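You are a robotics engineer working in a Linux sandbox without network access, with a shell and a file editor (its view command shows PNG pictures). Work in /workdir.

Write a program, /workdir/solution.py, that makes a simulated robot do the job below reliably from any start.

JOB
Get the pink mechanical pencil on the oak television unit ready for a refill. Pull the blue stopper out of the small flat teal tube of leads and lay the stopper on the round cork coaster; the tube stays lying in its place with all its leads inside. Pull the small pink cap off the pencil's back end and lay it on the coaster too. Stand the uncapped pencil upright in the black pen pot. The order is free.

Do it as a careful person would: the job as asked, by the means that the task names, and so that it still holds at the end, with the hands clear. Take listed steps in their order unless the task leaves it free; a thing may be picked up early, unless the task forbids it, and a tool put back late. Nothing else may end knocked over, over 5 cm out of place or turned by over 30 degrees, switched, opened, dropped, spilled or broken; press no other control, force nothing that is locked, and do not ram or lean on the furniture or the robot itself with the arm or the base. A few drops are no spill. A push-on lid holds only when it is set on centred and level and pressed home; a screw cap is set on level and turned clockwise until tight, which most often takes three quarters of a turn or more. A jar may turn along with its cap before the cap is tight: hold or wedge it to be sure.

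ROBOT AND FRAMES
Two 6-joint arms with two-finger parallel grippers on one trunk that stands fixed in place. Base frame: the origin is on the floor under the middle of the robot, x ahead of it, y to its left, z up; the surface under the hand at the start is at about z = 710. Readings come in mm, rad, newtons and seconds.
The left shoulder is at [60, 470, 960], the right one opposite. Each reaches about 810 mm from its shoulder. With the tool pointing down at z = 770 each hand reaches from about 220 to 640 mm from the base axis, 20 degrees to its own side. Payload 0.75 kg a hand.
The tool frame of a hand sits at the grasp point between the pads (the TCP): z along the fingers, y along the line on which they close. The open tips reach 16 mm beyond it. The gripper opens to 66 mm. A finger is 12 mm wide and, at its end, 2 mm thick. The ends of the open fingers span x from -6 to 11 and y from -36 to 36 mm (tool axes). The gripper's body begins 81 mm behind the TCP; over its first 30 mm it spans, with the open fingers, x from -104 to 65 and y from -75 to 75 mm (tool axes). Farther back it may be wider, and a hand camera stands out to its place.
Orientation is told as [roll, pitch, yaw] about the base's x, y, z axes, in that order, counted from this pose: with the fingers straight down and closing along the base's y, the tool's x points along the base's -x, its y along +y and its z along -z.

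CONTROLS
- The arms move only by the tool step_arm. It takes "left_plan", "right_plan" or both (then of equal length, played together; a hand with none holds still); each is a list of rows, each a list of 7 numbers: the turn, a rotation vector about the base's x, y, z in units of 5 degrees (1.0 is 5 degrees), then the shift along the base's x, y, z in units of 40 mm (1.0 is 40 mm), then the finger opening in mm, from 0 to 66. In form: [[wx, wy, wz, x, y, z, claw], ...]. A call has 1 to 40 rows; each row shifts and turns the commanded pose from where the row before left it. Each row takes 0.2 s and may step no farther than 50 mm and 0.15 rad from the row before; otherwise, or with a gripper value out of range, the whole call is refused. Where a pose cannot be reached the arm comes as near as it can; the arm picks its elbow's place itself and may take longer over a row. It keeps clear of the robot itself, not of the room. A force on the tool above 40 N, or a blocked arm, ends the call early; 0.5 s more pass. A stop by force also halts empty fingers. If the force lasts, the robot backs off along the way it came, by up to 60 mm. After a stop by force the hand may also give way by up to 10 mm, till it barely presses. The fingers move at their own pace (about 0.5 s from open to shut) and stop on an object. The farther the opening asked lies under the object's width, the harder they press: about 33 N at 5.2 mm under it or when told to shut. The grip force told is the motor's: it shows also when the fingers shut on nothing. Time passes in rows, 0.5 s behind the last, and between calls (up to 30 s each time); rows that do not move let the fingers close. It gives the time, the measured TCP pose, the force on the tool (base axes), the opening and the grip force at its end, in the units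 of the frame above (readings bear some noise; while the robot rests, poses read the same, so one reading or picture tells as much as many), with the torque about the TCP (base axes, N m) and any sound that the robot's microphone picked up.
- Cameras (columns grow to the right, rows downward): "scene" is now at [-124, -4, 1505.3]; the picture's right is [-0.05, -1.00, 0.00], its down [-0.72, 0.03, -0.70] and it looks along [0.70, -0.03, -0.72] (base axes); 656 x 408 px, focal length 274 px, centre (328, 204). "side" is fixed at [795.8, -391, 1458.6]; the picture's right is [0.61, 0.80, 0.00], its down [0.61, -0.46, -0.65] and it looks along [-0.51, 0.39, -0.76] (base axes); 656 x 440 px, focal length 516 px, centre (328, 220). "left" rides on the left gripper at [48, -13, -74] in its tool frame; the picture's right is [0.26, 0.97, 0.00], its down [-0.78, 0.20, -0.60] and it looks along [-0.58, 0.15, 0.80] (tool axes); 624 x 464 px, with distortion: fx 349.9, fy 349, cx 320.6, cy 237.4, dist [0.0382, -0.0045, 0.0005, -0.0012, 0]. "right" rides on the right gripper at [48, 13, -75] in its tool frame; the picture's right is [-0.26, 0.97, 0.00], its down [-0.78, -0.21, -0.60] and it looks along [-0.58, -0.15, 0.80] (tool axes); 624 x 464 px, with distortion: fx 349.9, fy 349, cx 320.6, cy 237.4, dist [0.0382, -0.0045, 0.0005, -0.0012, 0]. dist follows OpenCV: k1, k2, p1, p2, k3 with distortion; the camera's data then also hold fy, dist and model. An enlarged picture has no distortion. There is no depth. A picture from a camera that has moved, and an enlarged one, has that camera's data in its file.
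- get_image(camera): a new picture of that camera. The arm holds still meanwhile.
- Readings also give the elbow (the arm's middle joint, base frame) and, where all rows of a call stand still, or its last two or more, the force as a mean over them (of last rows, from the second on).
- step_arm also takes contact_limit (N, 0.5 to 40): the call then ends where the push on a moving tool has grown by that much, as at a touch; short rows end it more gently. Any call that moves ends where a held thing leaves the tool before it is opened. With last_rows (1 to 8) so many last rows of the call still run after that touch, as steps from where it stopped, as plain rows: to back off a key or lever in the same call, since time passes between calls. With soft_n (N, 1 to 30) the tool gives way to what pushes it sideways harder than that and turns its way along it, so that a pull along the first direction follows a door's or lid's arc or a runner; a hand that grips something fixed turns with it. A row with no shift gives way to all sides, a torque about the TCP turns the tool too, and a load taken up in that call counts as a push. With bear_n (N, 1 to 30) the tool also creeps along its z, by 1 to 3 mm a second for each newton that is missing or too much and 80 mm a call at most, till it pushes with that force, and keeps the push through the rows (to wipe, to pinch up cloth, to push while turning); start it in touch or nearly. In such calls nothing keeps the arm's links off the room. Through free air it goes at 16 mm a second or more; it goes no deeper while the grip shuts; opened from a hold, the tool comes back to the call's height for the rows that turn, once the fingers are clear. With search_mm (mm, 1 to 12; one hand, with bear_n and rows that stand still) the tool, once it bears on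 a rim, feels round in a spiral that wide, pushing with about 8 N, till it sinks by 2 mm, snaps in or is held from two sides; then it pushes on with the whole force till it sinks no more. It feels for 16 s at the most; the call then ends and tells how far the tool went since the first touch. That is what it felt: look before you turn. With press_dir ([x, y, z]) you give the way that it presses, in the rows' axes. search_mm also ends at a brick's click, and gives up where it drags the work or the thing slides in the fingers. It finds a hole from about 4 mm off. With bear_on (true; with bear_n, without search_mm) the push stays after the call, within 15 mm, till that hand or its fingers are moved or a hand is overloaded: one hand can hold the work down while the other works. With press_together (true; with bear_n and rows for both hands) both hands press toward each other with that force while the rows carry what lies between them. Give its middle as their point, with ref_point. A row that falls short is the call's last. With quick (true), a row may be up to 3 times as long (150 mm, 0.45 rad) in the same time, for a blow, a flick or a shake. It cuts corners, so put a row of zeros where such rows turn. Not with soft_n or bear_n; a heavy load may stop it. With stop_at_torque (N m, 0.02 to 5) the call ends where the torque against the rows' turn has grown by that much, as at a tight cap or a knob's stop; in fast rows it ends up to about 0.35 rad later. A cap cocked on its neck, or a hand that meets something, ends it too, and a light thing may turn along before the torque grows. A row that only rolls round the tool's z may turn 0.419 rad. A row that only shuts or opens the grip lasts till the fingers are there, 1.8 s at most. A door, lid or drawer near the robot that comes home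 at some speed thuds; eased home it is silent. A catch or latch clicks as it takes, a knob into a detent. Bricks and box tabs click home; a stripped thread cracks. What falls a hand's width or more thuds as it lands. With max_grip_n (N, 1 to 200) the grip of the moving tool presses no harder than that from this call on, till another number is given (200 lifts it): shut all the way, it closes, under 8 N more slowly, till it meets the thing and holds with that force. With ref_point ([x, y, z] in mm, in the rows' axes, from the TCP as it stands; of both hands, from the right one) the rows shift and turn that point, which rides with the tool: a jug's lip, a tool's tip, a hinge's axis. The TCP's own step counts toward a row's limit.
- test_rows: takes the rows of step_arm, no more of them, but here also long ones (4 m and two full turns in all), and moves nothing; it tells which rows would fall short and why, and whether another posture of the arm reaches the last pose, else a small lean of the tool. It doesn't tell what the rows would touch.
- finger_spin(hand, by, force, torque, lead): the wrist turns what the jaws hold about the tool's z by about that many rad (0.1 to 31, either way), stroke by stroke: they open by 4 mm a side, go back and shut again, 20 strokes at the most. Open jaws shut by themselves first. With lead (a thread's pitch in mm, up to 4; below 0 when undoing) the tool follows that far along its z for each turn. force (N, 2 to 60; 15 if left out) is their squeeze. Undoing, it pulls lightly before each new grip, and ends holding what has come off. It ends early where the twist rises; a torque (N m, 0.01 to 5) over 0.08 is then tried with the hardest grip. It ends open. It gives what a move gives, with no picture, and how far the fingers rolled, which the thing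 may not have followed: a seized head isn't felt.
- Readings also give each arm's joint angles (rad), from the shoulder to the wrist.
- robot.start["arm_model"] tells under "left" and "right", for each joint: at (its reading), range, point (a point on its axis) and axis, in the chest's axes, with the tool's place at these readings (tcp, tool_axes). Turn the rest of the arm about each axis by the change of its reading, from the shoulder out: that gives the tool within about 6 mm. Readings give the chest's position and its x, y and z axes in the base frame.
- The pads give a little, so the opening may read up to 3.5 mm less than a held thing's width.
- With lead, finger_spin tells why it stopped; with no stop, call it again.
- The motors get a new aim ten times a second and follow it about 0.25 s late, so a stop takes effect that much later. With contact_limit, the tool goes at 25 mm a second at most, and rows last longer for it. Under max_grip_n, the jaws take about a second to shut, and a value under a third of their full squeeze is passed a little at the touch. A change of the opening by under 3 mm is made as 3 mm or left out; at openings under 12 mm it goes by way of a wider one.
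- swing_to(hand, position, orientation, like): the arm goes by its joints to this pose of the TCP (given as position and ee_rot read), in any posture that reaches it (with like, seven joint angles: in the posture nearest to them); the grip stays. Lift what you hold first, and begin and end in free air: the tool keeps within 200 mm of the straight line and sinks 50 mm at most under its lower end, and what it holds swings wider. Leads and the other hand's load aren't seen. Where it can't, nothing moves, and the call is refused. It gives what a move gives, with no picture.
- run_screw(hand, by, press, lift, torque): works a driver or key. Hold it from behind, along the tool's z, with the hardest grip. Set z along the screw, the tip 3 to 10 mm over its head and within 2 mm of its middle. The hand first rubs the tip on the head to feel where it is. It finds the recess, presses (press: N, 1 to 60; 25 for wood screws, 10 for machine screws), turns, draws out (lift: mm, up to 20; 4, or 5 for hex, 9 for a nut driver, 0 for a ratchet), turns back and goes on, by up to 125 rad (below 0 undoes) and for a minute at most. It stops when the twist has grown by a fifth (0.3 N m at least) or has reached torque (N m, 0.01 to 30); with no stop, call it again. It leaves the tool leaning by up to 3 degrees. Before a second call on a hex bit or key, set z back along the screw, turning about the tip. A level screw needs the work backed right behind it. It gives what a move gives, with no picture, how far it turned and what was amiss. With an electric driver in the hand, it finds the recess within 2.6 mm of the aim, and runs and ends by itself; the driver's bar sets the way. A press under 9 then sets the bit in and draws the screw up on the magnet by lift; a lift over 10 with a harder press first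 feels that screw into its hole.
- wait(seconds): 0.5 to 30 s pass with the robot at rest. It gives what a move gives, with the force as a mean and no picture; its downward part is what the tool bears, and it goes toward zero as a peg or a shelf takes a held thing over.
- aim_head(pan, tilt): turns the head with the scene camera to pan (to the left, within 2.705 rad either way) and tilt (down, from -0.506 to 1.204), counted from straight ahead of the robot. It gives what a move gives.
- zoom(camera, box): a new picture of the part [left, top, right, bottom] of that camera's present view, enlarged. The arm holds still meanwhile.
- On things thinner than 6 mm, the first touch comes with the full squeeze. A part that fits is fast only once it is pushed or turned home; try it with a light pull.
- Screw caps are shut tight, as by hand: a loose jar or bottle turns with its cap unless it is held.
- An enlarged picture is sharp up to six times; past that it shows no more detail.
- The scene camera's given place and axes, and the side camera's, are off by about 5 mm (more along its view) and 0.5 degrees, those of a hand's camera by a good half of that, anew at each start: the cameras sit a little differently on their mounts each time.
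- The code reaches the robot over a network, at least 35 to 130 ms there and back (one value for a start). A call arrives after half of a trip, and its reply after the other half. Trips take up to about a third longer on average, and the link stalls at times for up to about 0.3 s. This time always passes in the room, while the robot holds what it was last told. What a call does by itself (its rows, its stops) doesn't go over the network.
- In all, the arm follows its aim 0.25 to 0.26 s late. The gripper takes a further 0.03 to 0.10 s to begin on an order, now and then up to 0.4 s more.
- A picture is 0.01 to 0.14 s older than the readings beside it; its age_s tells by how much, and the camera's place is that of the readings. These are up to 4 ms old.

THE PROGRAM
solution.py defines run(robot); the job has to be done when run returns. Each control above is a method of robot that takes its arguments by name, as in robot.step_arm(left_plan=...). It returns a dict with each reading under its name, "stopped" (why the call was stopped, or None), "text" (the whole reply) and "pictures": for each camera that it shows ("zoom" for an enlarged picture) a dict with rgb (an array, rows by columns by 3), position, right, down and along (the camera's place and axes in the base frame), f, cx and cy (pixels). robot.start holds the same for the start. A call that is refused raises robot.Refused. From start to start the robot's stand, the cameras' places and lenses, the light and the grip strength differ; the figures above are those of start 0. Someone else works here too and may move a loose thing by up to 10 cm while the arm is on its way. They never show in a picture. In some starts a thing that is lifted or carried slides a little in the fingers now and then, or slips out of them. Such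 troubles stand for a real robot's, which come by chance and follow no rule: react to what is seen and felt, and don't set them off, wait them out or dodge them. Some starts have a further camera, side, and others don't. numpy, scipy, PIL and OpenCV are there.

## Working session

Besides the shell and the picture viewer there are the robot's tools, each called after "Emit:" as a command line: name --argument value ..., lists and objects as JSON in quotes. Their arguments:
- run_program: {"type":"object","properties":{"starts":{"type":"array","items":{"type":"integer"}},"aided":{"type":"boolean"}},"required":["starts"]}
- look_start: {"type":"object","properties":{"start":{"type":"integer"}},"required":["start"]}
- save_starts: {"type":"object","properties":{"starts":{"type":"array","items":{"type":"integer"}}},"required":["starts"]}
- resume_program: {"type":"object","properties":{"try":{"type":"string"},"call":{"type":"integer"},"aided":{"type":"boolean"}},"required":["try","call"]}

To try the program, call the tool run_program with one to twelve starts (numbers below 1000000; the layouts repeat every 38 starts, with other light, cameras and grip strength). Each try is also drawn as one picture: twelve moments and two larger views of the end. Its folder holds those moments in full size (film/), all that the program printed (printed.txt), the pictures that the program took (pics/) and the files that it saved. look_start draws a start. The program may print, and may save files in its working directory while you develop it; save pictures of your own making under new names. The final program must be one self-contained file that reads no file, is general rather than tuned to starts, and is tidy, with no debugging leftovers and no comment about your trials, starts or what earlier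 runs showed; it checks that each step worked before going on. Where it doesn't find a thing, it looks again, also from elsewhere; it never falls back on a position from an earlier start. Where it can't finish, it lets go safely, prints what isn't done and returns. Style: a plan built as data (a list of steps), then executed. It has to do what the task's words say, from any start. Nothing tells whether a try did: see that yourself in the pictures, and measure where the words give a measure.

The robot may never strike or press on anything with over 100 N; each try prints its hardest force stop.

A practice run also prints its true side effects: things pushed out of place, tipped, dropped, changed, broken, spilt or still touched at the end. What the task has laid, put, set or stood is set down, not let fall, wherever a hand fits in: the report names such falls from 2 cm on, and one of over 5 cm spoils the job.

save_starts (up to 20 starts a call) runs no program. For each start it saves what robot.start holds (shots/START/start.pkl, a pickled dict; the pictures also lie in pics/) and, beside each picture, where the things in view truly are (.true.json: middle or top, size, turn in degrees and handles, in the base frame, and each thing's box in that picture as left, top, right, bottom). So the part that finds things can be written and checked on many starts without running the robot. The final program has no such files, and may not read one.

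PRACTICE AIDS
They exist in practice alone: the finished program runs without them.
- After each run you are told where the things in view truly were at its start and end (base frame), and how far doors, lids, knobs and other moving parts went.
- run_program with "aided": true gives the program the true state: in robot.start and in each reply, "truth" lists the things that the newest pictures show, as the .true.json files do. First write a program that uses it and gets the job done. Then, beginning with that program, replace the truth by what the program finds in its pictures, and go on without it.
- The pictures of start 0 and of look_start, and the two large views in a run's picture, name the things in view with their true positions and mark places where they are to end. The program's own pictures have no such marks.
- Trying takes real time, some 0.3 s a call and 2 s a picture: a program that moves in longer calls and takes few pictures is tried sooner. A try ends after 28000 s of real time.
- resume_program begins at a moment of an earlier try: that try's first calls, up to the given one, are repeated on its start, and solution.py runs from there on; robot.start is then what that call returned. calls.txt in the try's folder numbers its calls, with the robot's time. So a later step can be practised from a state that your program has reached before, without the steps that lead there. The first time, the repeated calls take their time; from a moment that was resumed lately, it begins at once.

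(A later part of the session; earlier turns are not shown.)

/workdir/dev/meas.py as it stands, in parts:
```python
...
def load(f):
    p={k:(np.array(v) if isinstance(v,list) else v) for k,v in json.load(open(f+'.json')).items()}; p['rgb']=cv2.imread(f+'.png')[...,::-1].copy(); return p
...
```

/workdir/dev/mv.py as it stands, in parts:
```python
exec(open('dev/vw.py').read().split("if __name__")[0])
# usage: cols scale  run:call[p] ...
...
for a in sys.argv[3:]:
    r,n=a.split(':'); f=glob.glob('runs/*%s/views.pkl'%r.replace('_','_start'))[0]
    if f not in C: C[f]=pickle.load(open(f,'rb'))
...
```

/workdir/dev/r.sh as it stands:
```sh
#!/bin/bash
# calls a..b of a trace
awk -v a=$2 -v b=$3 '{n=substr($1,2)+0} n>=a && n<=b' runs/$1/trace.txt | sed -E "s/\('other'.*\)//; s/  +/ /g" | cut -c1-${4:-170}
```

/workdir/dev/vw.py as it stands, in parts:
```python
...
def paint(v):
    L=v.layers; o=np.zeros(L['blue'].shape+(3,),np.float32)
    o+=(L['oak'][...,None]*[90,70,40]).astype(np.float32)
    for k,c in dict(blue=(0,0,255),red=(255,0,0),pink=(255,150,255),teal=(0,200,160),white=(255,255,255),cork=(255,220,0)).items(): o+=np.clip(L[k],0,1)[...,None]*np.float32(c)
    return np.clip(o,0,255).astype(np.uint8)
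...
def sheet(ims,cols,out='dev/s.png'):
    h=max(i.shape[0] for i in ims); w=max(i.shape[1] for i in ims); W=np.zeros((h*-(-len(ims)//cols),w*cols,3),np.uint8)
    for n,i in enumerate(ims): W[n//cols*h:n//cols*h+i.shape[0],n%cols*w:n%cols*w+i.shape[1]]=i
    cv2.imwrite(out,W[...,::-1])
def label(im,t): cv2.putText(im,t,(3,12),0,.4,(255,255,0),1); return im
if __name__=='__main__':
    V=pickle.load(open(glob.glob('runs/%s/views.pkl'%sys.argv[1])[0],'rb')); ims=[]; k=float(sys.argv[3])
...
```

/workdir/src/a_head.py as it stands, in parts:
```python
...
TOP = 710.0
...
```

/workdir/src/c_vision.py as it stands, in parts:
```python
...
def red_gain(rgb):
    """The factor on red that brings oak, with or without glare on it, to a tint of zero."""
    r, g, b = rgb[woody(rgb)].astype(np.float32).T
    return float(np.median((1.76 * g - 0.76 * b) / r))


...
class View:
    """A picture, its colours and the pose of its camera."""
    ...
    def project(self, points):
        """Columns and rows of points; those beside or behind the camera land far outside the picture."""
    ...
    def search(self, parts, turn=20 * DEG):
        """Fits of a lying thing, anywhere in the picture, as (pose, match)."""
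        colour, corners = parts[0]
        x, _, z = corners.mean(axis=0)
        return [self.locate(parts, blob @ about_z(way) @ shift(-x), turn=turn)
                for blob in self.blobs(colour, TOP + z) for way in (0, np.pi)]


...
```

View /workdir/dev/s.png

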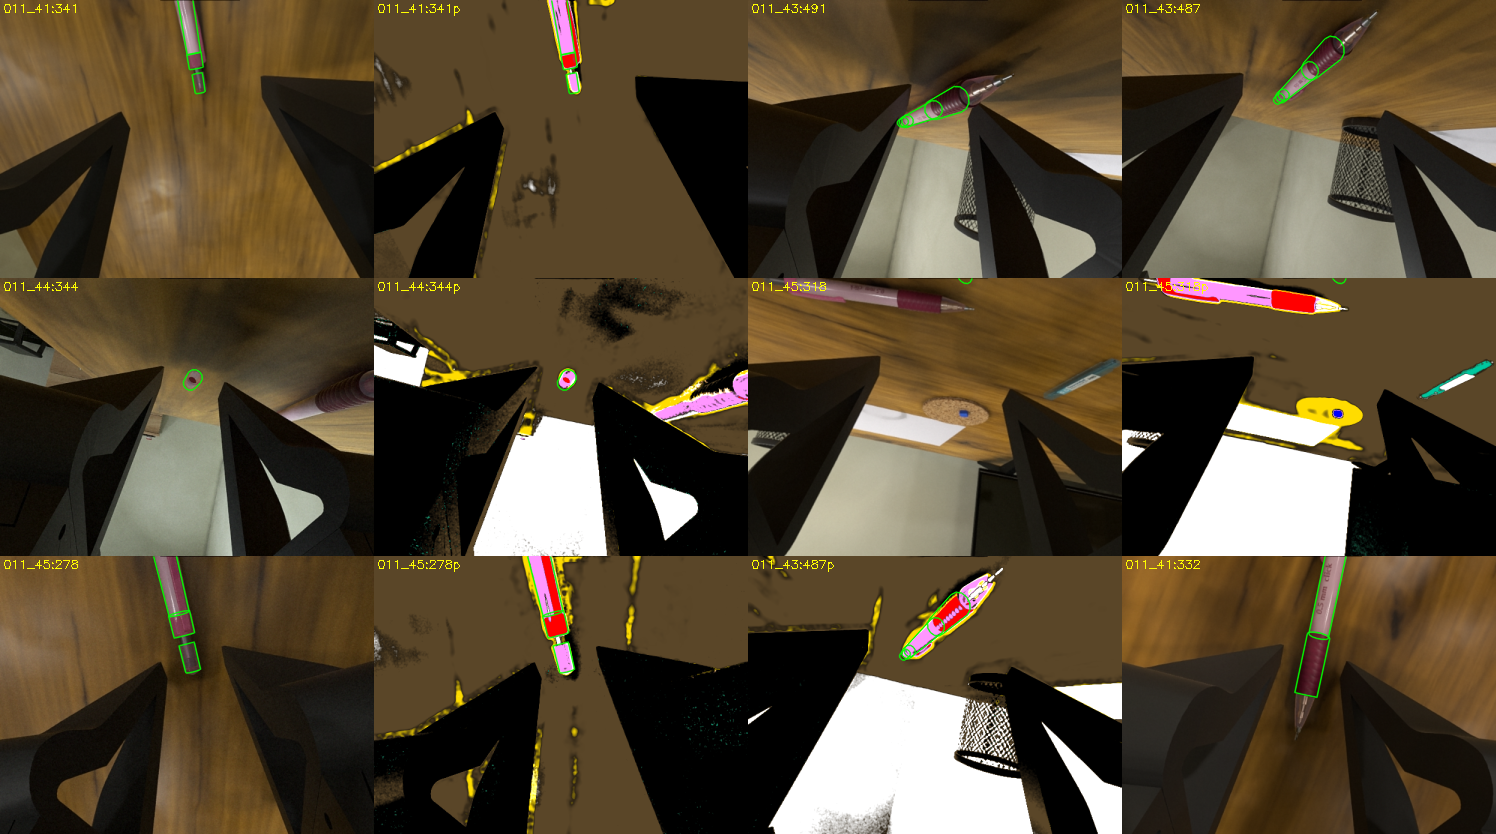

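```bash
cd /workdir && dev/r.sh 011_start44 322 352 135 | grep -v "^#3[45][0-9] *[lr] n[5-9]"; grep -E "SURVEY|TRUTH" runs/011_start44/trace.txt | sed -E 's/,710.0//g; s/coaster\([^)]*\)//; s/pen pot\([^)]*\)//; s/lead tube\([^)]*\)//' | sed -n '13,20p' | cut -c1-220; ls runs/011_start44/pics | sed -n '/^3[4-9]/p' | grep png | tr '\n' ' '
```

```text
#323 SURVEY coaster(649.0,49.0,710.0,0.0°) pen pot(677.0,-148.0,710.0,0.0°) lead tube(512.1,116.1,710.0,179.1°) stopper(620.3,64.0,716.
#323 TRUTH lead tube(514,118,713 y-90 t90) pencil(471,-64,715 y16 t90) pen pot(690,-150,759 y-90 t0) pencil cap(408,-78,714 y0 t90)
#323 TAKE left pencil cap (402.8,-77.6,710.0,-90.9°) x0 f180 l-50 [ -83. 126. 102. -133. 58. 185.]
#324 l n9 F (345.9,153.0,880.1,139.8°) miss [-5.2 2.3 -6.7] [-0.1 1.1 -0.1]° sag [ 15 -10 16 -42 13 45] w18 F [-6 6 -5] o 26.5 t509
#325 l n9 F (395.6,-76.9,825.6,90.5°) miss [ -7.2 0.7 -14.4] [ 2. 1.6 -0.5]° sag [ 7 12 6 -2 28 -3] w18 F [-6 4 0] o 26.5 t512
#326 l n1 F (402.3,-78.5,826.8,88.7°) miss [-0.5 -0.9 1.7] [-0.3 -0.1 -0.3]° sag [ 7 11 4 -8 32 5] w18 F [-7 4 0] o 26.5 t513
#328 claw l [66.] -> 66.0 0.1 (402.2,-78.0,826.4,88.8°)
#329 l n3 F (403.6,-77.7,801.1,88.8°) miss [1.1 0.1 0.3] [ 0.1 -0.2 0.1]° sag [ 8 11 2 -4 30 3] w18 F [ 0 0 -1] o 66.0 t517
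#330 l n3 F (401.4,-77.1,774.9,89.1°) miss [-1.4 0.5 -0.3] [-0.1 0.1 -0.1]° sag [ 7 9 9 -12 31 12] w18 F [ 2 -3 1] o 66.0 t519
#331 align cc 0.94
#331 learn l [ 0.6 1.2 -1.6] [ 0. -0. 0.]° sd [0.2 0.4 0.3]
#331 locate 0.61 (403.1,-74.8,710.0,-91.2°) moved (-2.8,0.3,0.0,-0.3°)
#332 l n2 F (401.3,-74.0,754.4,89.1°) miss [-1.2 1.4 -2.3] [ 0.6 0.1 -0.1]° sag [ 6 9 11 5 30 -3] w18 F [-9 8 2] o 66.0 t520
#333 l n2 F (404.6,-76.0,741.7,88.7°) miss [ 1.5 -1.1 1.6] [-0.3 -0.1 0. ]° sag [ 7 10 5 4 31 -3] w18 F [-1 1 1] o 66.0 t522
#334 align cc 0.87
#334 learn l [-0. 0.6 0.4] [-0. -0. -0.]° sd [0.4 0.8 0.3]
#334 locate 0.74 (403.1,-76.1,710.0,-91.2°) moved (1.2,0.0,0.0,-0.0°)
#335 claw l [30.] -> 30.0 0.1 (404.5,-74.7,740.8,88.9°)
#336 l n2 F (404.5,-75.6,723.1,88.8°) miss [1.4 0.5 1. ] [-0.1 -0.2 0.1]° sag [ 9 8 7 -2 29 4] w18 F [ 3 -3 -2] o 30.0 t525
#337 l n1 F (401.8,-74.9,713.3,89.3°) miss [-1.3 1.1 -1.8] [0.3 0.3 0.1]° sag [ 9 8 10 4 29 -4] w18 F [-7 6 2] o 30.0 t526
#338 l n1 F (402.2,-75.9,714.4,88.9°) miss [-0.9 0.2 -0.7] [ 0.3 0.1 -0.1]° sag [ 7 8 10 13 30 -13] w18 F [-8 9 3] o 30.0 t528
#339 locate 0.59 (402.5,-72.3,710.0,-91.2°) moved (-3.7,-0.7,0.0,-0.0°)
#340 l n2 F (401.2,-70.7,722.4,88.9°) miss [-1.2 1.6 -6.8] [ 0.2 0.1 -0. ]° sag [ 8 16 12 -2 27 6] w21 F [ 6 -8 -7] o 30.0 t529
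#341 l n1 F (402.9,-72.5,731.2,89.0°) miss [ 0.5 -0.2 2.1] [-0.1 0. 0.2]° sag [ 8 11 15 -4 27 5] w21 F [-1 0 -2] o 30.0 t531
#342 l n1 F (402.8,-72.3,722.4,88.8°) miss [0.3 0. 0.3] [ 0. 0. -0.1]° sag [ 9 11 12 0 28 3] w21 F [ 5 -6 -4] o 30.0 t532
#343 l n1 F (403.1,-72.2,716.4,89.3°) miss [0.6 0.2 1.2] [0. 0.1 0.4]° sag [ 9 8 15 1 25 -4] w21 F [-3 2 1] o 30.0 t534
#344 locate 0.61 (402.8,-73.8,710.0,-91.2°) moved (1.4,0.4,0.0,-0.0°)
#345 claw l [18. 14. 10. 0. 0.] -> 0.0 25.4 (402.7,-72.7,716.9,88.9°)
#345 TROUBLE the pencil cap is not in the left hand
#346 claw l [ 0. 3.5 7. 12. 17. ] -> 17.1 0.1 (402.7,-72.6,716.5,89.0°)
#348 l n4 F (405.2,-76.5,842.3,88.8°) miss [ 2.7 -3. 2.3] [-0.5 -0.4 -0.1]° sag [ 8 24 -10 -1 31 2] w24 F [ 4 -7 -3] o 17.1 t541
#351 l n1 F (298.3,380.3,928.4,-179.9°) miss [-1.7 0.3 -6.6] [0.5 1.4 0.1]° sag [ 13 -13 6 -14 9 19] w17 F [ 2 -1 -5] o 17.1 t549
#323 SURVEY    stopper(620.3,64.0,716.0,-155.7°) pencil(465.7,-69.1,-74.7°) pencil cap(402.8,-77.6,-90.9°) []
#323 TRUTH  pencil(471,-64,715 y16 t90)  pencil cap(408,-78,714 y0 t90)
#355 SURVEY    stopper(620.3,64.0,716.0,-155.7°) pencil(465.8,-69.2,-74.8°) pencil cap(402.7,-76.6,89.0°) []
#355 TRUTH  pencil(471,-64,715 y16 t90)  pencil cap(408,-78,714 y0 t90)
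#386 SURVEY    stopper(620.3,63.9,716.0,-155.2°) pencil(465.8,-69.2,-74.7°) pencil cap(277.1,40.7,7.9°) []
#386 TRUTH  pencil(471,-64,715 y16 t90)  pencil cap(402,-98,714 y23 t90) lead(515,119,712 y-91 t90)
#406 SURVEY    stopper(620.3,64.0,716.0,-155.7°) pencil(465.8,-69.1,-74.7°) pencil cap(276.1,40.5,-172.4°) []
#406 TRUTH  pencil(471,-64,715 y16 t90)  pencil cap(402,-98,714 y23 t90)
354_zoom.png 363_zoom.png 364_zoom.png 365_zoom.png 366_zoom.png 371_zoom.png 375_left.png 378_left.png 383_left.png 388_left.png 397_zoom.png 398_zoom.png 399_zoom.png 
```

```bash
cd /workdir && grep -E "SURVEY|TRUTH" runs/011_start45/trace.txt | sed -E 's/,710.0//g; s/coaster\([^)]*\)//; s/pen pot\([^)]*\)//; s/lead tube\([^)]*\)//;  s/stopper\([^)]*\)//' | sed -n '13,22p' | cut -c1-160; grep -E "SURVEY|TRUTH|SET left pencil cap" runs/011_start40/trace.txt | sed -E 's/,710.0//g; s/pen pot\([^)]*\)//; s/lead tube\([^)]*\)//' | tail -5 | cut -c1-200; cat > dev/sv.py <<'E'
exec(open('dev/vw.py').read().split("if __name__")[0])
# usage: cols scale run:call:view:x:y:halfsize ...   crop of a survey view round a map point, raw and painted
ims=[]; k=float(sys.argv[2]); C={}
for a in sys.argv[3:]:
    r,n,x,y,h=a.split(':'); h=int(h); f=glob.glob('runs/*%s/views.pkl'%r.replace('_','_start'))[0]
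    if f not in C: C[f]=pickle.load(open(f,'rb'))
    es=[e for e in C[f] if e['n']==int(n) and e['kind']=='scene']; g=red_gain(np.vstack([e['picture']['rgb'] for e in es]))
    vs=[View(e['picture'],g) for e in es]; P=(float(x),float(y),TOP)
    v=min(vs,key=lambda v:np.abs((np.array(v.project(P))-(328,204))/(328,204)).max()); u,w=(int(t) for t in v.project(P))
    for im in (v.picture['rgb'],paint(v)):
        im=cv2.copyMakeBorder(im,h,h,h,h,0)[w:w+2*h,u:u+2*h]; ims.append(label(cv2.resize(im,None,fx=k,fy=k,interpolation=cv2.INTER_CUBIC),a))
sheet(ims,int(sys.argv[1]))
E
```

```text
#310 SURVEY     pencil(432.5,-67.9,-75.7°) pencil cap(406.5,-13.0,3.2°) []
#310 TRUTH  pencil(440,-59,716 y14 t90)  pencil cap(388,-98,714 y163 t90)
#326 SURVEY     pencil(432.5,-67.9,-75.7°) pencil cap(405.4,-15.2,-177.7°) []
#326 TRUTH  pencil(440,-59,716 y14 t90)  pencil cap(388,-98,714 y163 t90) lead(464,117,712 y-90 t90)
#345 SURVEY     pencil(432.4,-67.9,-75.6°) pencil cap(379.5,-101.9,-88.3°) []
#345 TRUTH  pencil(440,-59,716 y14 t90)  pencil cap(388,-98,714 y163 t90)
#390 SURVEY     pencil(432.4,-67.7,-75.6°) pencil cap(597.7,78.3,716.0,-92.4°) []
#390 TRUTH  pencil(440,-59,716 y14 t90) 
#447 SURVEY   pencil(634.3,-153.0,779.0,0.0°)   pencil cap(597.0,81.0,716.0,96.7°) []
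#447 TRUTH  pencil(641,-148,764 y-8 t35) 
#458 TRUTH  pencil(459,-25,715 y11 t90)  pencil cap(389,-78,714 y29 t91)
#487 SURVEY coaster(672.0,48.0,0.0°)   stopper(647.8,65.5,716.0,-136.9°) pencil(471.1,-32.2,-78.9°) pencil cap(400.5,-77.4,119.7°) []
#487 TRUTH  pencil(459,-25,715 y11 t90)  pencil cap(390,-76,714 y30 t90)
#545 SURVEY coaster(672.0,48.0,0.0°)  pencil(707.3,-152.0,779.0,0.0°)  stopper(647.9,65.5,716.0,-136.4°) pencil cap(400.5,-77.4,120.4°) []
#545 TRUTH  pencil(689,-150,764 y54 t35)  pencil cap(390,-76,714 y30 t90)
```

```bash
cd /workdir && grep -E "TAKE|SET|TROUBLE|SURVEY" runs/011_start40/trace.txt | sed -E 's/SURVEY.*pencil cap/SURVEY cap/' | sed -n '19,45p' | cut -c1-120; python3 dev/sv.py 4 1.8 011_45:310:400:-55:95 011_44:386:410:-70:95 011_44:386:277:41:95 011_45:390:598:78:95
```

```text
#249 TAKE left pencil (464.1,-30.7,710.0,-78.6°) x-28 f0 l28 [ -79.  117.  104.  -48.   59. -216.]
#265 TAKE right pencil (464.4,-30.5,710.0,-79.3°) x70 f180 l21 [ 61. 110. 114.  49.  78. 167.]
#301 SET right pencil cap (420.0,-100.0,710.0,-60.0°) [ 66. 105. 125.  51.  83. 138.]
#312 SURVEY cap(418.9,-98.3,710.0,-60.6°) []
#312 TAKE right pencil cap (418.9,-98.3,710.0,-60.6°) x0 f180 l21 [ 66. 105. 125.  51.  82. 139.]
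#330 SET right pencil cap (400.0,-80.0,710.0,-60.0°) [ 72. 104. 126.  52.  81. 142.]
#343 SURVEY cap(398.7,-79.0,710.0,121.3°) []
#343 TAKE right pencil cap (398.7,-79.0,710.0,121.3°) x0 f0 l21 [ 72. 105. 125.  52.  82. 141.]
#361 SET right pencil cap (400.0,-80.0,710.0,120.0°) [ 72. 104. 126.  52.  80. 142.]
#372 SURVEY cap(400.7,-80.0,710.0,-60.1°) []
#372 TAKE right pencil cap (400.7,-80.0,710.0,-60.1°) x0 f180 l34 [ 63. 108. 128.  82.  86. 111.]
#389 SET right pencil cap (400.0,-80.0,710.0,-60.0°) [ 63. 108. 128.  83.  86. 111.]
#400 SURVEY cap(398.4,-78.2,710.0,121.3°) []
#400 TAKE right pencil cap (398.4,-78.2,710.0,121.3°) x0 f0 l21 [ 72. 105. 125.  52.  82. 140.]
#418 SET right pencil cap (400.0,-80.0,710.0,120.0°) [ 72. 104. 126.  52.  80. 142.]
#430 SURVEY cap(400.5,-80.0,710.0,118.7°) []
#430 TAKE right pencil cap (400.5,-80.0,710.0,118.7°) x0 f0 l21 [ 72. 104. 127.  52.  79. 144.]
#447 SET right pencil cap (400.0,-80.0,710.0,120.0°) [ 72. 104. 126.  52.  80. 142.]
#458 SURVEY cap(400.2,-80.1,710.0,-61.5°) []
#458 TAKE right pencil cap (400.2,-80.1,710.0,-61.5°) x0 f180 l21 [ 72. 104. 127.  52.  79. 144.]
#476 SET right pencil cap (400.0,-80.0,710.0,-60.0°) [ 72. 104. 126.  52.  81. 142.]
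#487 SURVEY cap(400.5,-77.4,710.0,119.7°) []
#487 TAKE right pencil (471.1,-32.2,710.0,-78.9°) x42 f180 l21 [ 65. 116. 102.  46.  83. 174.]
#530 SET right pencil (708.3,-152.0,779.0,0.0°) [  64.  120.   95. -175.   59.  206.]
#545 SURVEY cap(400.5,-77.4,710.0,120.4°) []
```

View /workdir/dev/s.png

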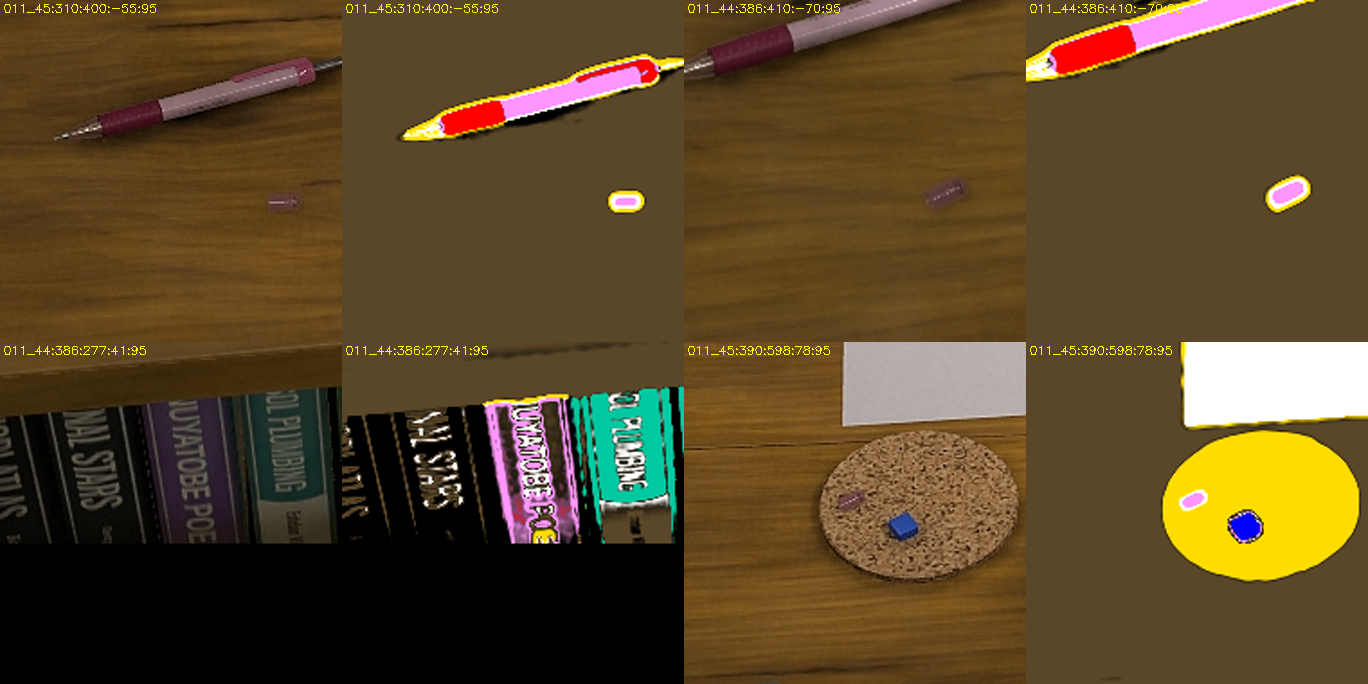

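```bash
cd /workdir && dev/r.sh 011_start41 88 113 128; cat > dev/heights.py <<'E'
import glob,re,sys
for f in sorted(glob.glob('runs/%s/trace.txt'%sys.argv[1])):
    L=open(f).read().split('\n'); out=[]
    for i,l in enumerate(L):
        if ' TAKE ' in l: t=re.search(r'TAKE (.)\S+ (.*?) \(.* x(\S+) f(\S+) l(\S+)',l); n=0
        if ' locate ' in l: n+=1
        if 'claw' in l and '[18.' in l:
            z=float(re.search(r'\(([^)]*)\)',l)[1].split(',')[2]); import math
            out.append('%s%s:%+.1f/%d'%(t[1],t[5],z-710-1.3-5*abs(math.sin(math.radians(float(t[5])))),n-2))
    print(f.split('/')[1],' '.join(out))
E
python3 dev/heights.py '011*'
```

```text
#88 align cc 0.73
#88 learn r [ 3.7 -3.1 -5.1] [ 1.4 2.8 -0.5]° sd [0.3 0.6 0.5]
#88 locate 0.88 (453.4,115.6,710.0,-141.3°) moved (0.8,-0.6,0.0,0.0°)
#89 claw r [30.] -> 29.9 0.0 (425.8,90.4,736.5,36.8°)
#90 r n2 F (422.5,92.6,723.5,38.8°) miss [-0.6 1.2 2.4] [0.2 0.2 0.2]° sag [ 3 20 -15 28 48 -27] w21 F [-2 -5 1] o 29.9 t144
#91 r n1 F (423.1,92.2,717.0,38.9°) miss [0. 0.8 3. ] [ 0.2 -0.2 0.2]° sag [ 3 13 -11 28 45 -30] w21 F [-2 -3 0] o 30.2 t146
#92 r n1 F (423.7,93.9,717.7,38.5°) miss [0.5 2.6 3.6] [ 0.3 0.1 -0. ]° sag [ 3 12 -22 40 51 -40] w21 F [1 5 1] o 29.9 t147
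#93 r n1 F (423.7,93.9,716.9,39.3°) miss [0.6 2.6 2.8] [ 0.4 -0.7 0.5]° sag [ 5 10 -20 23 42 -33] w21 F [2 4 1] o 29.9 t149
#94 locate 0.75 (453.5,116.4,710.0,-141.3°) moved (-0.6,-0.5,0.0,0.0°)
#95 r n2 F (420.9,90.8,721.2,38.9°) miss [-2.4 -1.3 -6.9] [-0.2 0.2 0.2]° sag [ 4 25 -9 25 40 -22] w24 F [ 7 13 -5] o 29.9 t150
#96 r n1 F (426.4,91.2,729.3,38.7°) miss [ 3.2 -0.9 1.2] [-0.2 -0.2 -0.3]° sag [ 1 27 -17 21 47 -22] w24 F [ 1 4 -3] o 29.9 t152
#97 r n1 F (422.4,93.5,723.0,38.9°) miss [-0.9 1.4 2. ] [ 0.2 -0.1 0.3]° sag [ 2 24 -14 24 45 -27] w25 F [-3 -5 -1] o 29.9 t153
#98 r n1 F (423.1,94.2,717.9,38.3°) miss [-0.2 2.1 3.8] [ 0.3 0.2 -0.2]° sag [ 3 20 -21 37 51 -33] w25 F [0 1 1] o 29.9 t155
#99 r n1 F (423.5,94.5,717.0,39.0°) miss [0.3 2.4 2.9] [ 0.3 -0.4 0.3]° sag [ 4 18 -23 33 48 -35] w25 F [ 2 4 -1] o 29.9 t156
#100 r n1 F (423.6,94.3,717.0,38.8°) miss [0.4 2.2 2.9] [ 0.3 -0.2 0.2]° sag [ 5 16 -27 34 46 -37] w25 F [ 7 15 -1] o 29.6 t158
#101 locate 0.75 (452.4,115.9,710.0,-141.3°) moved (1.2,-0.3,0.0,0.0°)
#102 r n2 F (423.0,92.6,727.5,38.9°) miss [ 0.9 1. -0.6] [-0.2 -0.1 0. ]° sag [ 2 29 -27 26 52 -30] w27 F [ 1 2 -2] o 29.9 t159
#103 r n1 F (420.8,89.4,718.1,38.7°) miss [-1.3 -2.2 -3. ] [-0.5 0.5 -0.1]° sag [ 2 30 -26 39 58 -39] w27 F [-1 -2 -3] o 29.9 t1
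#104 r n1 F (423.0,95.1,718.9,38.8°) miss [0.9 3.5 4.8] [ 0.5 -0.2 0.3]° sag [ 2 27 -35 46 58 -49] w27 F [0 0 1] o 29.9 t162
#105 r n1 F (422.6,93.2,717.3,38.8°) miss [0.5 1.6 3.2] [ 0.5 -0.6 0.1]° sag [ 4 21 -28 25 47 -30] w27 F [11 23 -6] o 29.9 t164
#106 r n1 F (422.4,92.8,717.2,39.5°) miss [0.3 1.2 3.1] [ 0.2 -0.5 0.7]° sag [ 3 14 -23 20 36 -35] w27 F [3 4 1] o 29.6 t165
#107 locate 0.74 (453.0,116.3,710.0,-141.3°) moved (-0.8,0.1,0.0,0.0°)
#108 r n2 F (423.1,93.8,730.4,38.8°) miss [0.4 1.8 2.4] [ 0.6 -0.3 0.3]° sag [ 1 27 -22 34 46 -36] w25 F [ 7 14 -3] o 29.9 t167
#109 r n1 F (422.8,89.1,718.4,38.4°) miss [ 0.1 -2.9 -2.7] [-0.4 0. -0.5]° sag [ 2 28 -15 21 49 -20] w25 F [ 5 9 -3] o 29.9 t168
#110 r n1 F (423.1,93.6,719.1,38.7°) miss [0.4 1.6 5. ] [ 0.2 -0.1 0.1]° sag [ 2 21 -17 25 53 -27] w25 F [ -8 -16 3] o 29.9 t170
#111 r n1 F (423.3,94.4,717.2,38.8°) miss [0.5 2.4 3.2] [ 0.4 -0.3 0.2]° sag [ 3 18 -19 19 48 -23] w25 F [-2 -4 3] o 30.2 t171
#112 r n1 F (423.4,94.2,717.2,39.0°) miss [0.7 2.2 3.1] [ 0.4 -0.3 0.4]° sag [ 3 15 -21 19 43 -28] w25 F [ 9 18 -1] o 29.9 t173
#113 locate 0.73 (453.2,116.7,710.0,-141.3°) moved (-0.4,-0.2,0.0,0.0°)
#113 TROUBLE the fingers can't be lined up on the lead tube
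011_start40 l34:+1.8/1 l28:+0.8/1 r34:+0.4/1 l-50:+0.5/1 l34:+0.6/1 l28:+0.7/1 r21:+1.0/1 r21:+0.4/1 r21:+0.4/1 r34:+0.7/1 r21:+0.7/1 r21:+0.6/1 r21:+0.8/1 r21:+0.8/1
011_start41 l21:+0.7/1 l21:+0.2/1 l21:+0.5/1 r34:+2.5/1 l34:+0.9/1 l21:+1.2/1 r34:+0.8/1 l34:+1.3/1 l34:+0.8/1 l34:+0.8/1 l34:+1.2/1 l34:+1.2/1 r21:+1.3/1 l-50:+0.8/1 r34:+0.4/1
011_start42 l12:+0.8/1 l28:+1.9/1 r34:+1.7/1 l28:+1.9/1 r34:+1.9/1 l28:+1.8/1 r34:+1.7/1 l21:+1.8/1 l28:+1.6/1 r34:+1.6/1 l12:+1.3/1 r21:+1.5/1 l34:+2.1/1 r21:+1.6/1 l34:+1.6/1 r34:+1.9/1
011_start43 l21:+0.2/1 l21:+0.0/1 r-50:+1.9/2 l28:+0.4/1 r-43:+0.2/2 l28:+0.5/1 r-43:-0.0/1 l34:+0.6/1 l12:-0.1/1
011_start44 l21:+1.3/1 l21:-1.8/1 r34:+0.0/1 l-50:-0.3/1 l12:+0.2/1 r-43:+1.2/1 l34:+0.2/1 r21:-1.6/1 l-50:+1.8/2 l-50:+0.2/2
011_start45 l28:-0.2/1 l21:+0.6/1 r34:+0.0/1 l-43:+0.3/1 l28:+0.9/1 r28:+0.1/1 l28:+0.1/1 r21:+0.0/1 l-50:+0.1/1 r34:+0.5/1
```

```bash
cd /workdir; wc -l src/*.py dev/*.py dev/*.sh; cat build.sh; cat src/a_head.py src/b_things.py
```

```text
   85 src/a_head.py
   47 src/b_things.py
  268 src/c_vision.py
  186 src/d_arm.py
   84 src/e_room.py
  468 src/f_job.py
   16 dev/a1.py
   53 dev/align.py
   19 dev/fit.py
   10 dev/heights.py
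   76 dev/lib.py
   22 dev/loc.py
   13 dev/meas.py
   12 dev/mv.py
   35 dev/plan.py
   16 dev/ramp.py
   10 dev/sheet.py
   18 dev/summ.py
   12 dev/sv.py
   72 dev/tail.py
   31 dev/tips.py
   32 dev/tv.py
   12 dev/v1.py
   26 dev/vw.py
    3 dev/k.sh
    3 dev/r.sh
 1629 total
#!/bin/bash
cd /workdir
python3 - "$@" <<'P'
import glob,sys
s='\n\n\n'.join(open(f).read().strip('\n') for f in sorted(glob.glob('src/*.py')))+'\n'
if 'final' not in sys.argv: s+=open('dev/tail.py').read()
for a in sys.argv[1:]:
    if a.endswith('.py'): s+=open(a).read()
compile(s,'solution.py','exec'); open('solution.py','w').write(s); print(s.count('\n'),'lines')
P
"""Get a mechanical pencil ready for a refill, with two soft arms that read their own pose only roughly.

The head camera maps the table top. Each hand finds its true pose by matching the wood grain in its own
camera against that map, and lines up on a thing by fitting the thing's outline just before it grips.
Lengths are in mm and angles in rad. Poses are 4 x 4 matrices in the frame of the map.
"""
from collections import Counter
from dataclasses import dataclass
from itertools import product

import cv2
import numpy as np
from scipy.spatial.transform import Rotation

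TOP = 710.0
DEG = np.pi / 180


class Trouble(Exception):
    """A step did not work out; it may be tried again after a fresh look."""


class Stopped(Trouble):
    """The robot cut a move short."""


# ---------------------------------------------------------------- poses

def shift(x=0.0, y=0.0, z=0.0):
    pose = np.eye(4)
    pose[:3, 3] = x, y, z
    return pose


def about_y(angle):
    c, s = np.cos(angle), np.sin(angle)
    return np.array([[c, 0, s, 0], [0, 1, 0, 0], [-s, 0, c, 0], [0, 0, 0, 1]])


def about_z(angle):
    c, s = np.cos(angle), np.sin(angle)
    return np.array([[c, -s, 0, 0], [s, c, 0, 0], [0, 0, 1, 0], [0, 0, 0, 1]])


def lying(x, y, heading=0.0, z=TOP):
    return shift(x, y, z) @ about_z(heading)


def heading_of(pose):
    return np.arctan2(pose[1, 0], pose[0, 0])


def on_top(pose):
    """The nearest pose that lies flat on the top."""
    return lying(pose[0, 3], pose[1, 3], heading_of(pose))


def wrap(angle):
    return (angle + np.pi) % (2 * np.pi) - np.pi


def apply(pose, points):
    return np.asarray(points) @ pose[:3, :3].T + pose[:3, 3]


def nudged(pose, twist):
    """The pose shifted by twist[:3] and turned about its own origin by twist[3:], in base axes."""
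    moved = pose.copy()
    moved[:3, :3] = Rotation.from_rotvec(twist[3:]).as_matrix() @ pose[:3, :3]
    moved[:3, 3] += twist[:3]
    return moved


def twist_between(start, end):
    return np.r_[end[:3, 3] - start[:3, 3], Rotation.from_matrix(end[:3, :3] @ start[:3, :3].T).as_rotvec()]


def distance(a, b):
    """Between the origins of two poses, seen from above."""
    return np.linalg.norm(a[:2, 3] - b[:2, 3])


norm, inverse = np.linalg.norm, np.linalg.inv


# ---------------------------------------------------------------- the things

def block(back, front, width, low, high):
    return np.array(list(product((back, front), (-width / 2, width / 2), (low, high))))


def rod(back, front, diameter, height):
    turn = np.arange(12) * np.pi / 6
    return np.array([(x, diameter / 2 * np.cos(a), height + diameter / 2 * np.sin(a))
                     for x in (back, front) for a in turn])


def row(back, front, radius):
    return tuple((x, 0, radius) for x in np.linspace(back + radius, front - radius, int((front - back) / 12) + 1))


@dataclass(frozen=True, eq=False)
class Thing:
    """Its origin is on the surface under its middle; x runs along it, toward the end that bears a cap."""
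    name: str
    height: float
    footprint: tuple            # discs as (x, y, radius)
    parts: tuple = ()           # convex pieces as (colour, corners); the first one's colour is searched for
    carry_at: tuple = (0.0,)    # where along x it may be picked up
    sides: int = 2              # from how many sides
    hold_at: float = 0.0        # where along x it is held against the pull on its cap
    seat: float = 0.0           # where along x the middle of its cap sits


TUBE = Thing("lead tube", 6.0, row(-32, 43, 6), carry_at=(-12, 0, 12), hold_at=-24, seat=37.8, parts=(
    ("teal", block(-15, -4.5, 9.5, 5.9, 6)), ("teal", block(-28.5, -15, 7, 2, 5)),
    ("white", block(-4.5, 23.5, 9.5, 5.9, 6)), ("teal", block(23.5, 32, 7, 2, 5))))
STOPPER = Thing("stopper", 6.0, ((0, 0, 7),), sides=4, parts=(("blue", block(-5.4, 5.4, 11.4, 0.2, 5.8)),))
PENCIL = Thing("pencil", 11.0, row(-64, 76, 5.5), carry_at=(-25, -5, 12), hold_at=-28, seat=69.5, parts=(
    ("pink", rod(-16.5, 49, 9.3, 5.3)), ("red", rod(-44.5, -16.5, 10.7, 5.4)), ("red", rod(49, 58.5, 9.8, 5.2))))
CAP = Thing("pencil cap", 8.0, row(-7, 7, 4), parts=(("pink", rod(-7, 6, 7.4, 4.6)),))
COASTER = Thing("coaster", 6.0, ((0, 0, 50),))
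POT = Thing("pen pot", 98.0, tuple((38 * np.cos(a), 38 * np.sin(a), 3) for a in np.arange(20) * np.pi / 10))
THINGS = TUBE, STOPPER, PENCIL, CAP, COASTER, POT
CAP_OF = {TUBE: STOPPER, PENCIL: CAP}
UPRIGHT = shift(z=69) @ about_y(-np.pi / 2) @ shift(z=-5.3)     # the pencil with its point on the middle of the pot's floor


def seated(body):
    """The parts of the body's cap, where they are while it is on."""
    return tuple((colour, corners + (body.seat, 0, 0)) for colour, corners in CAP_OF[body].parts)
```

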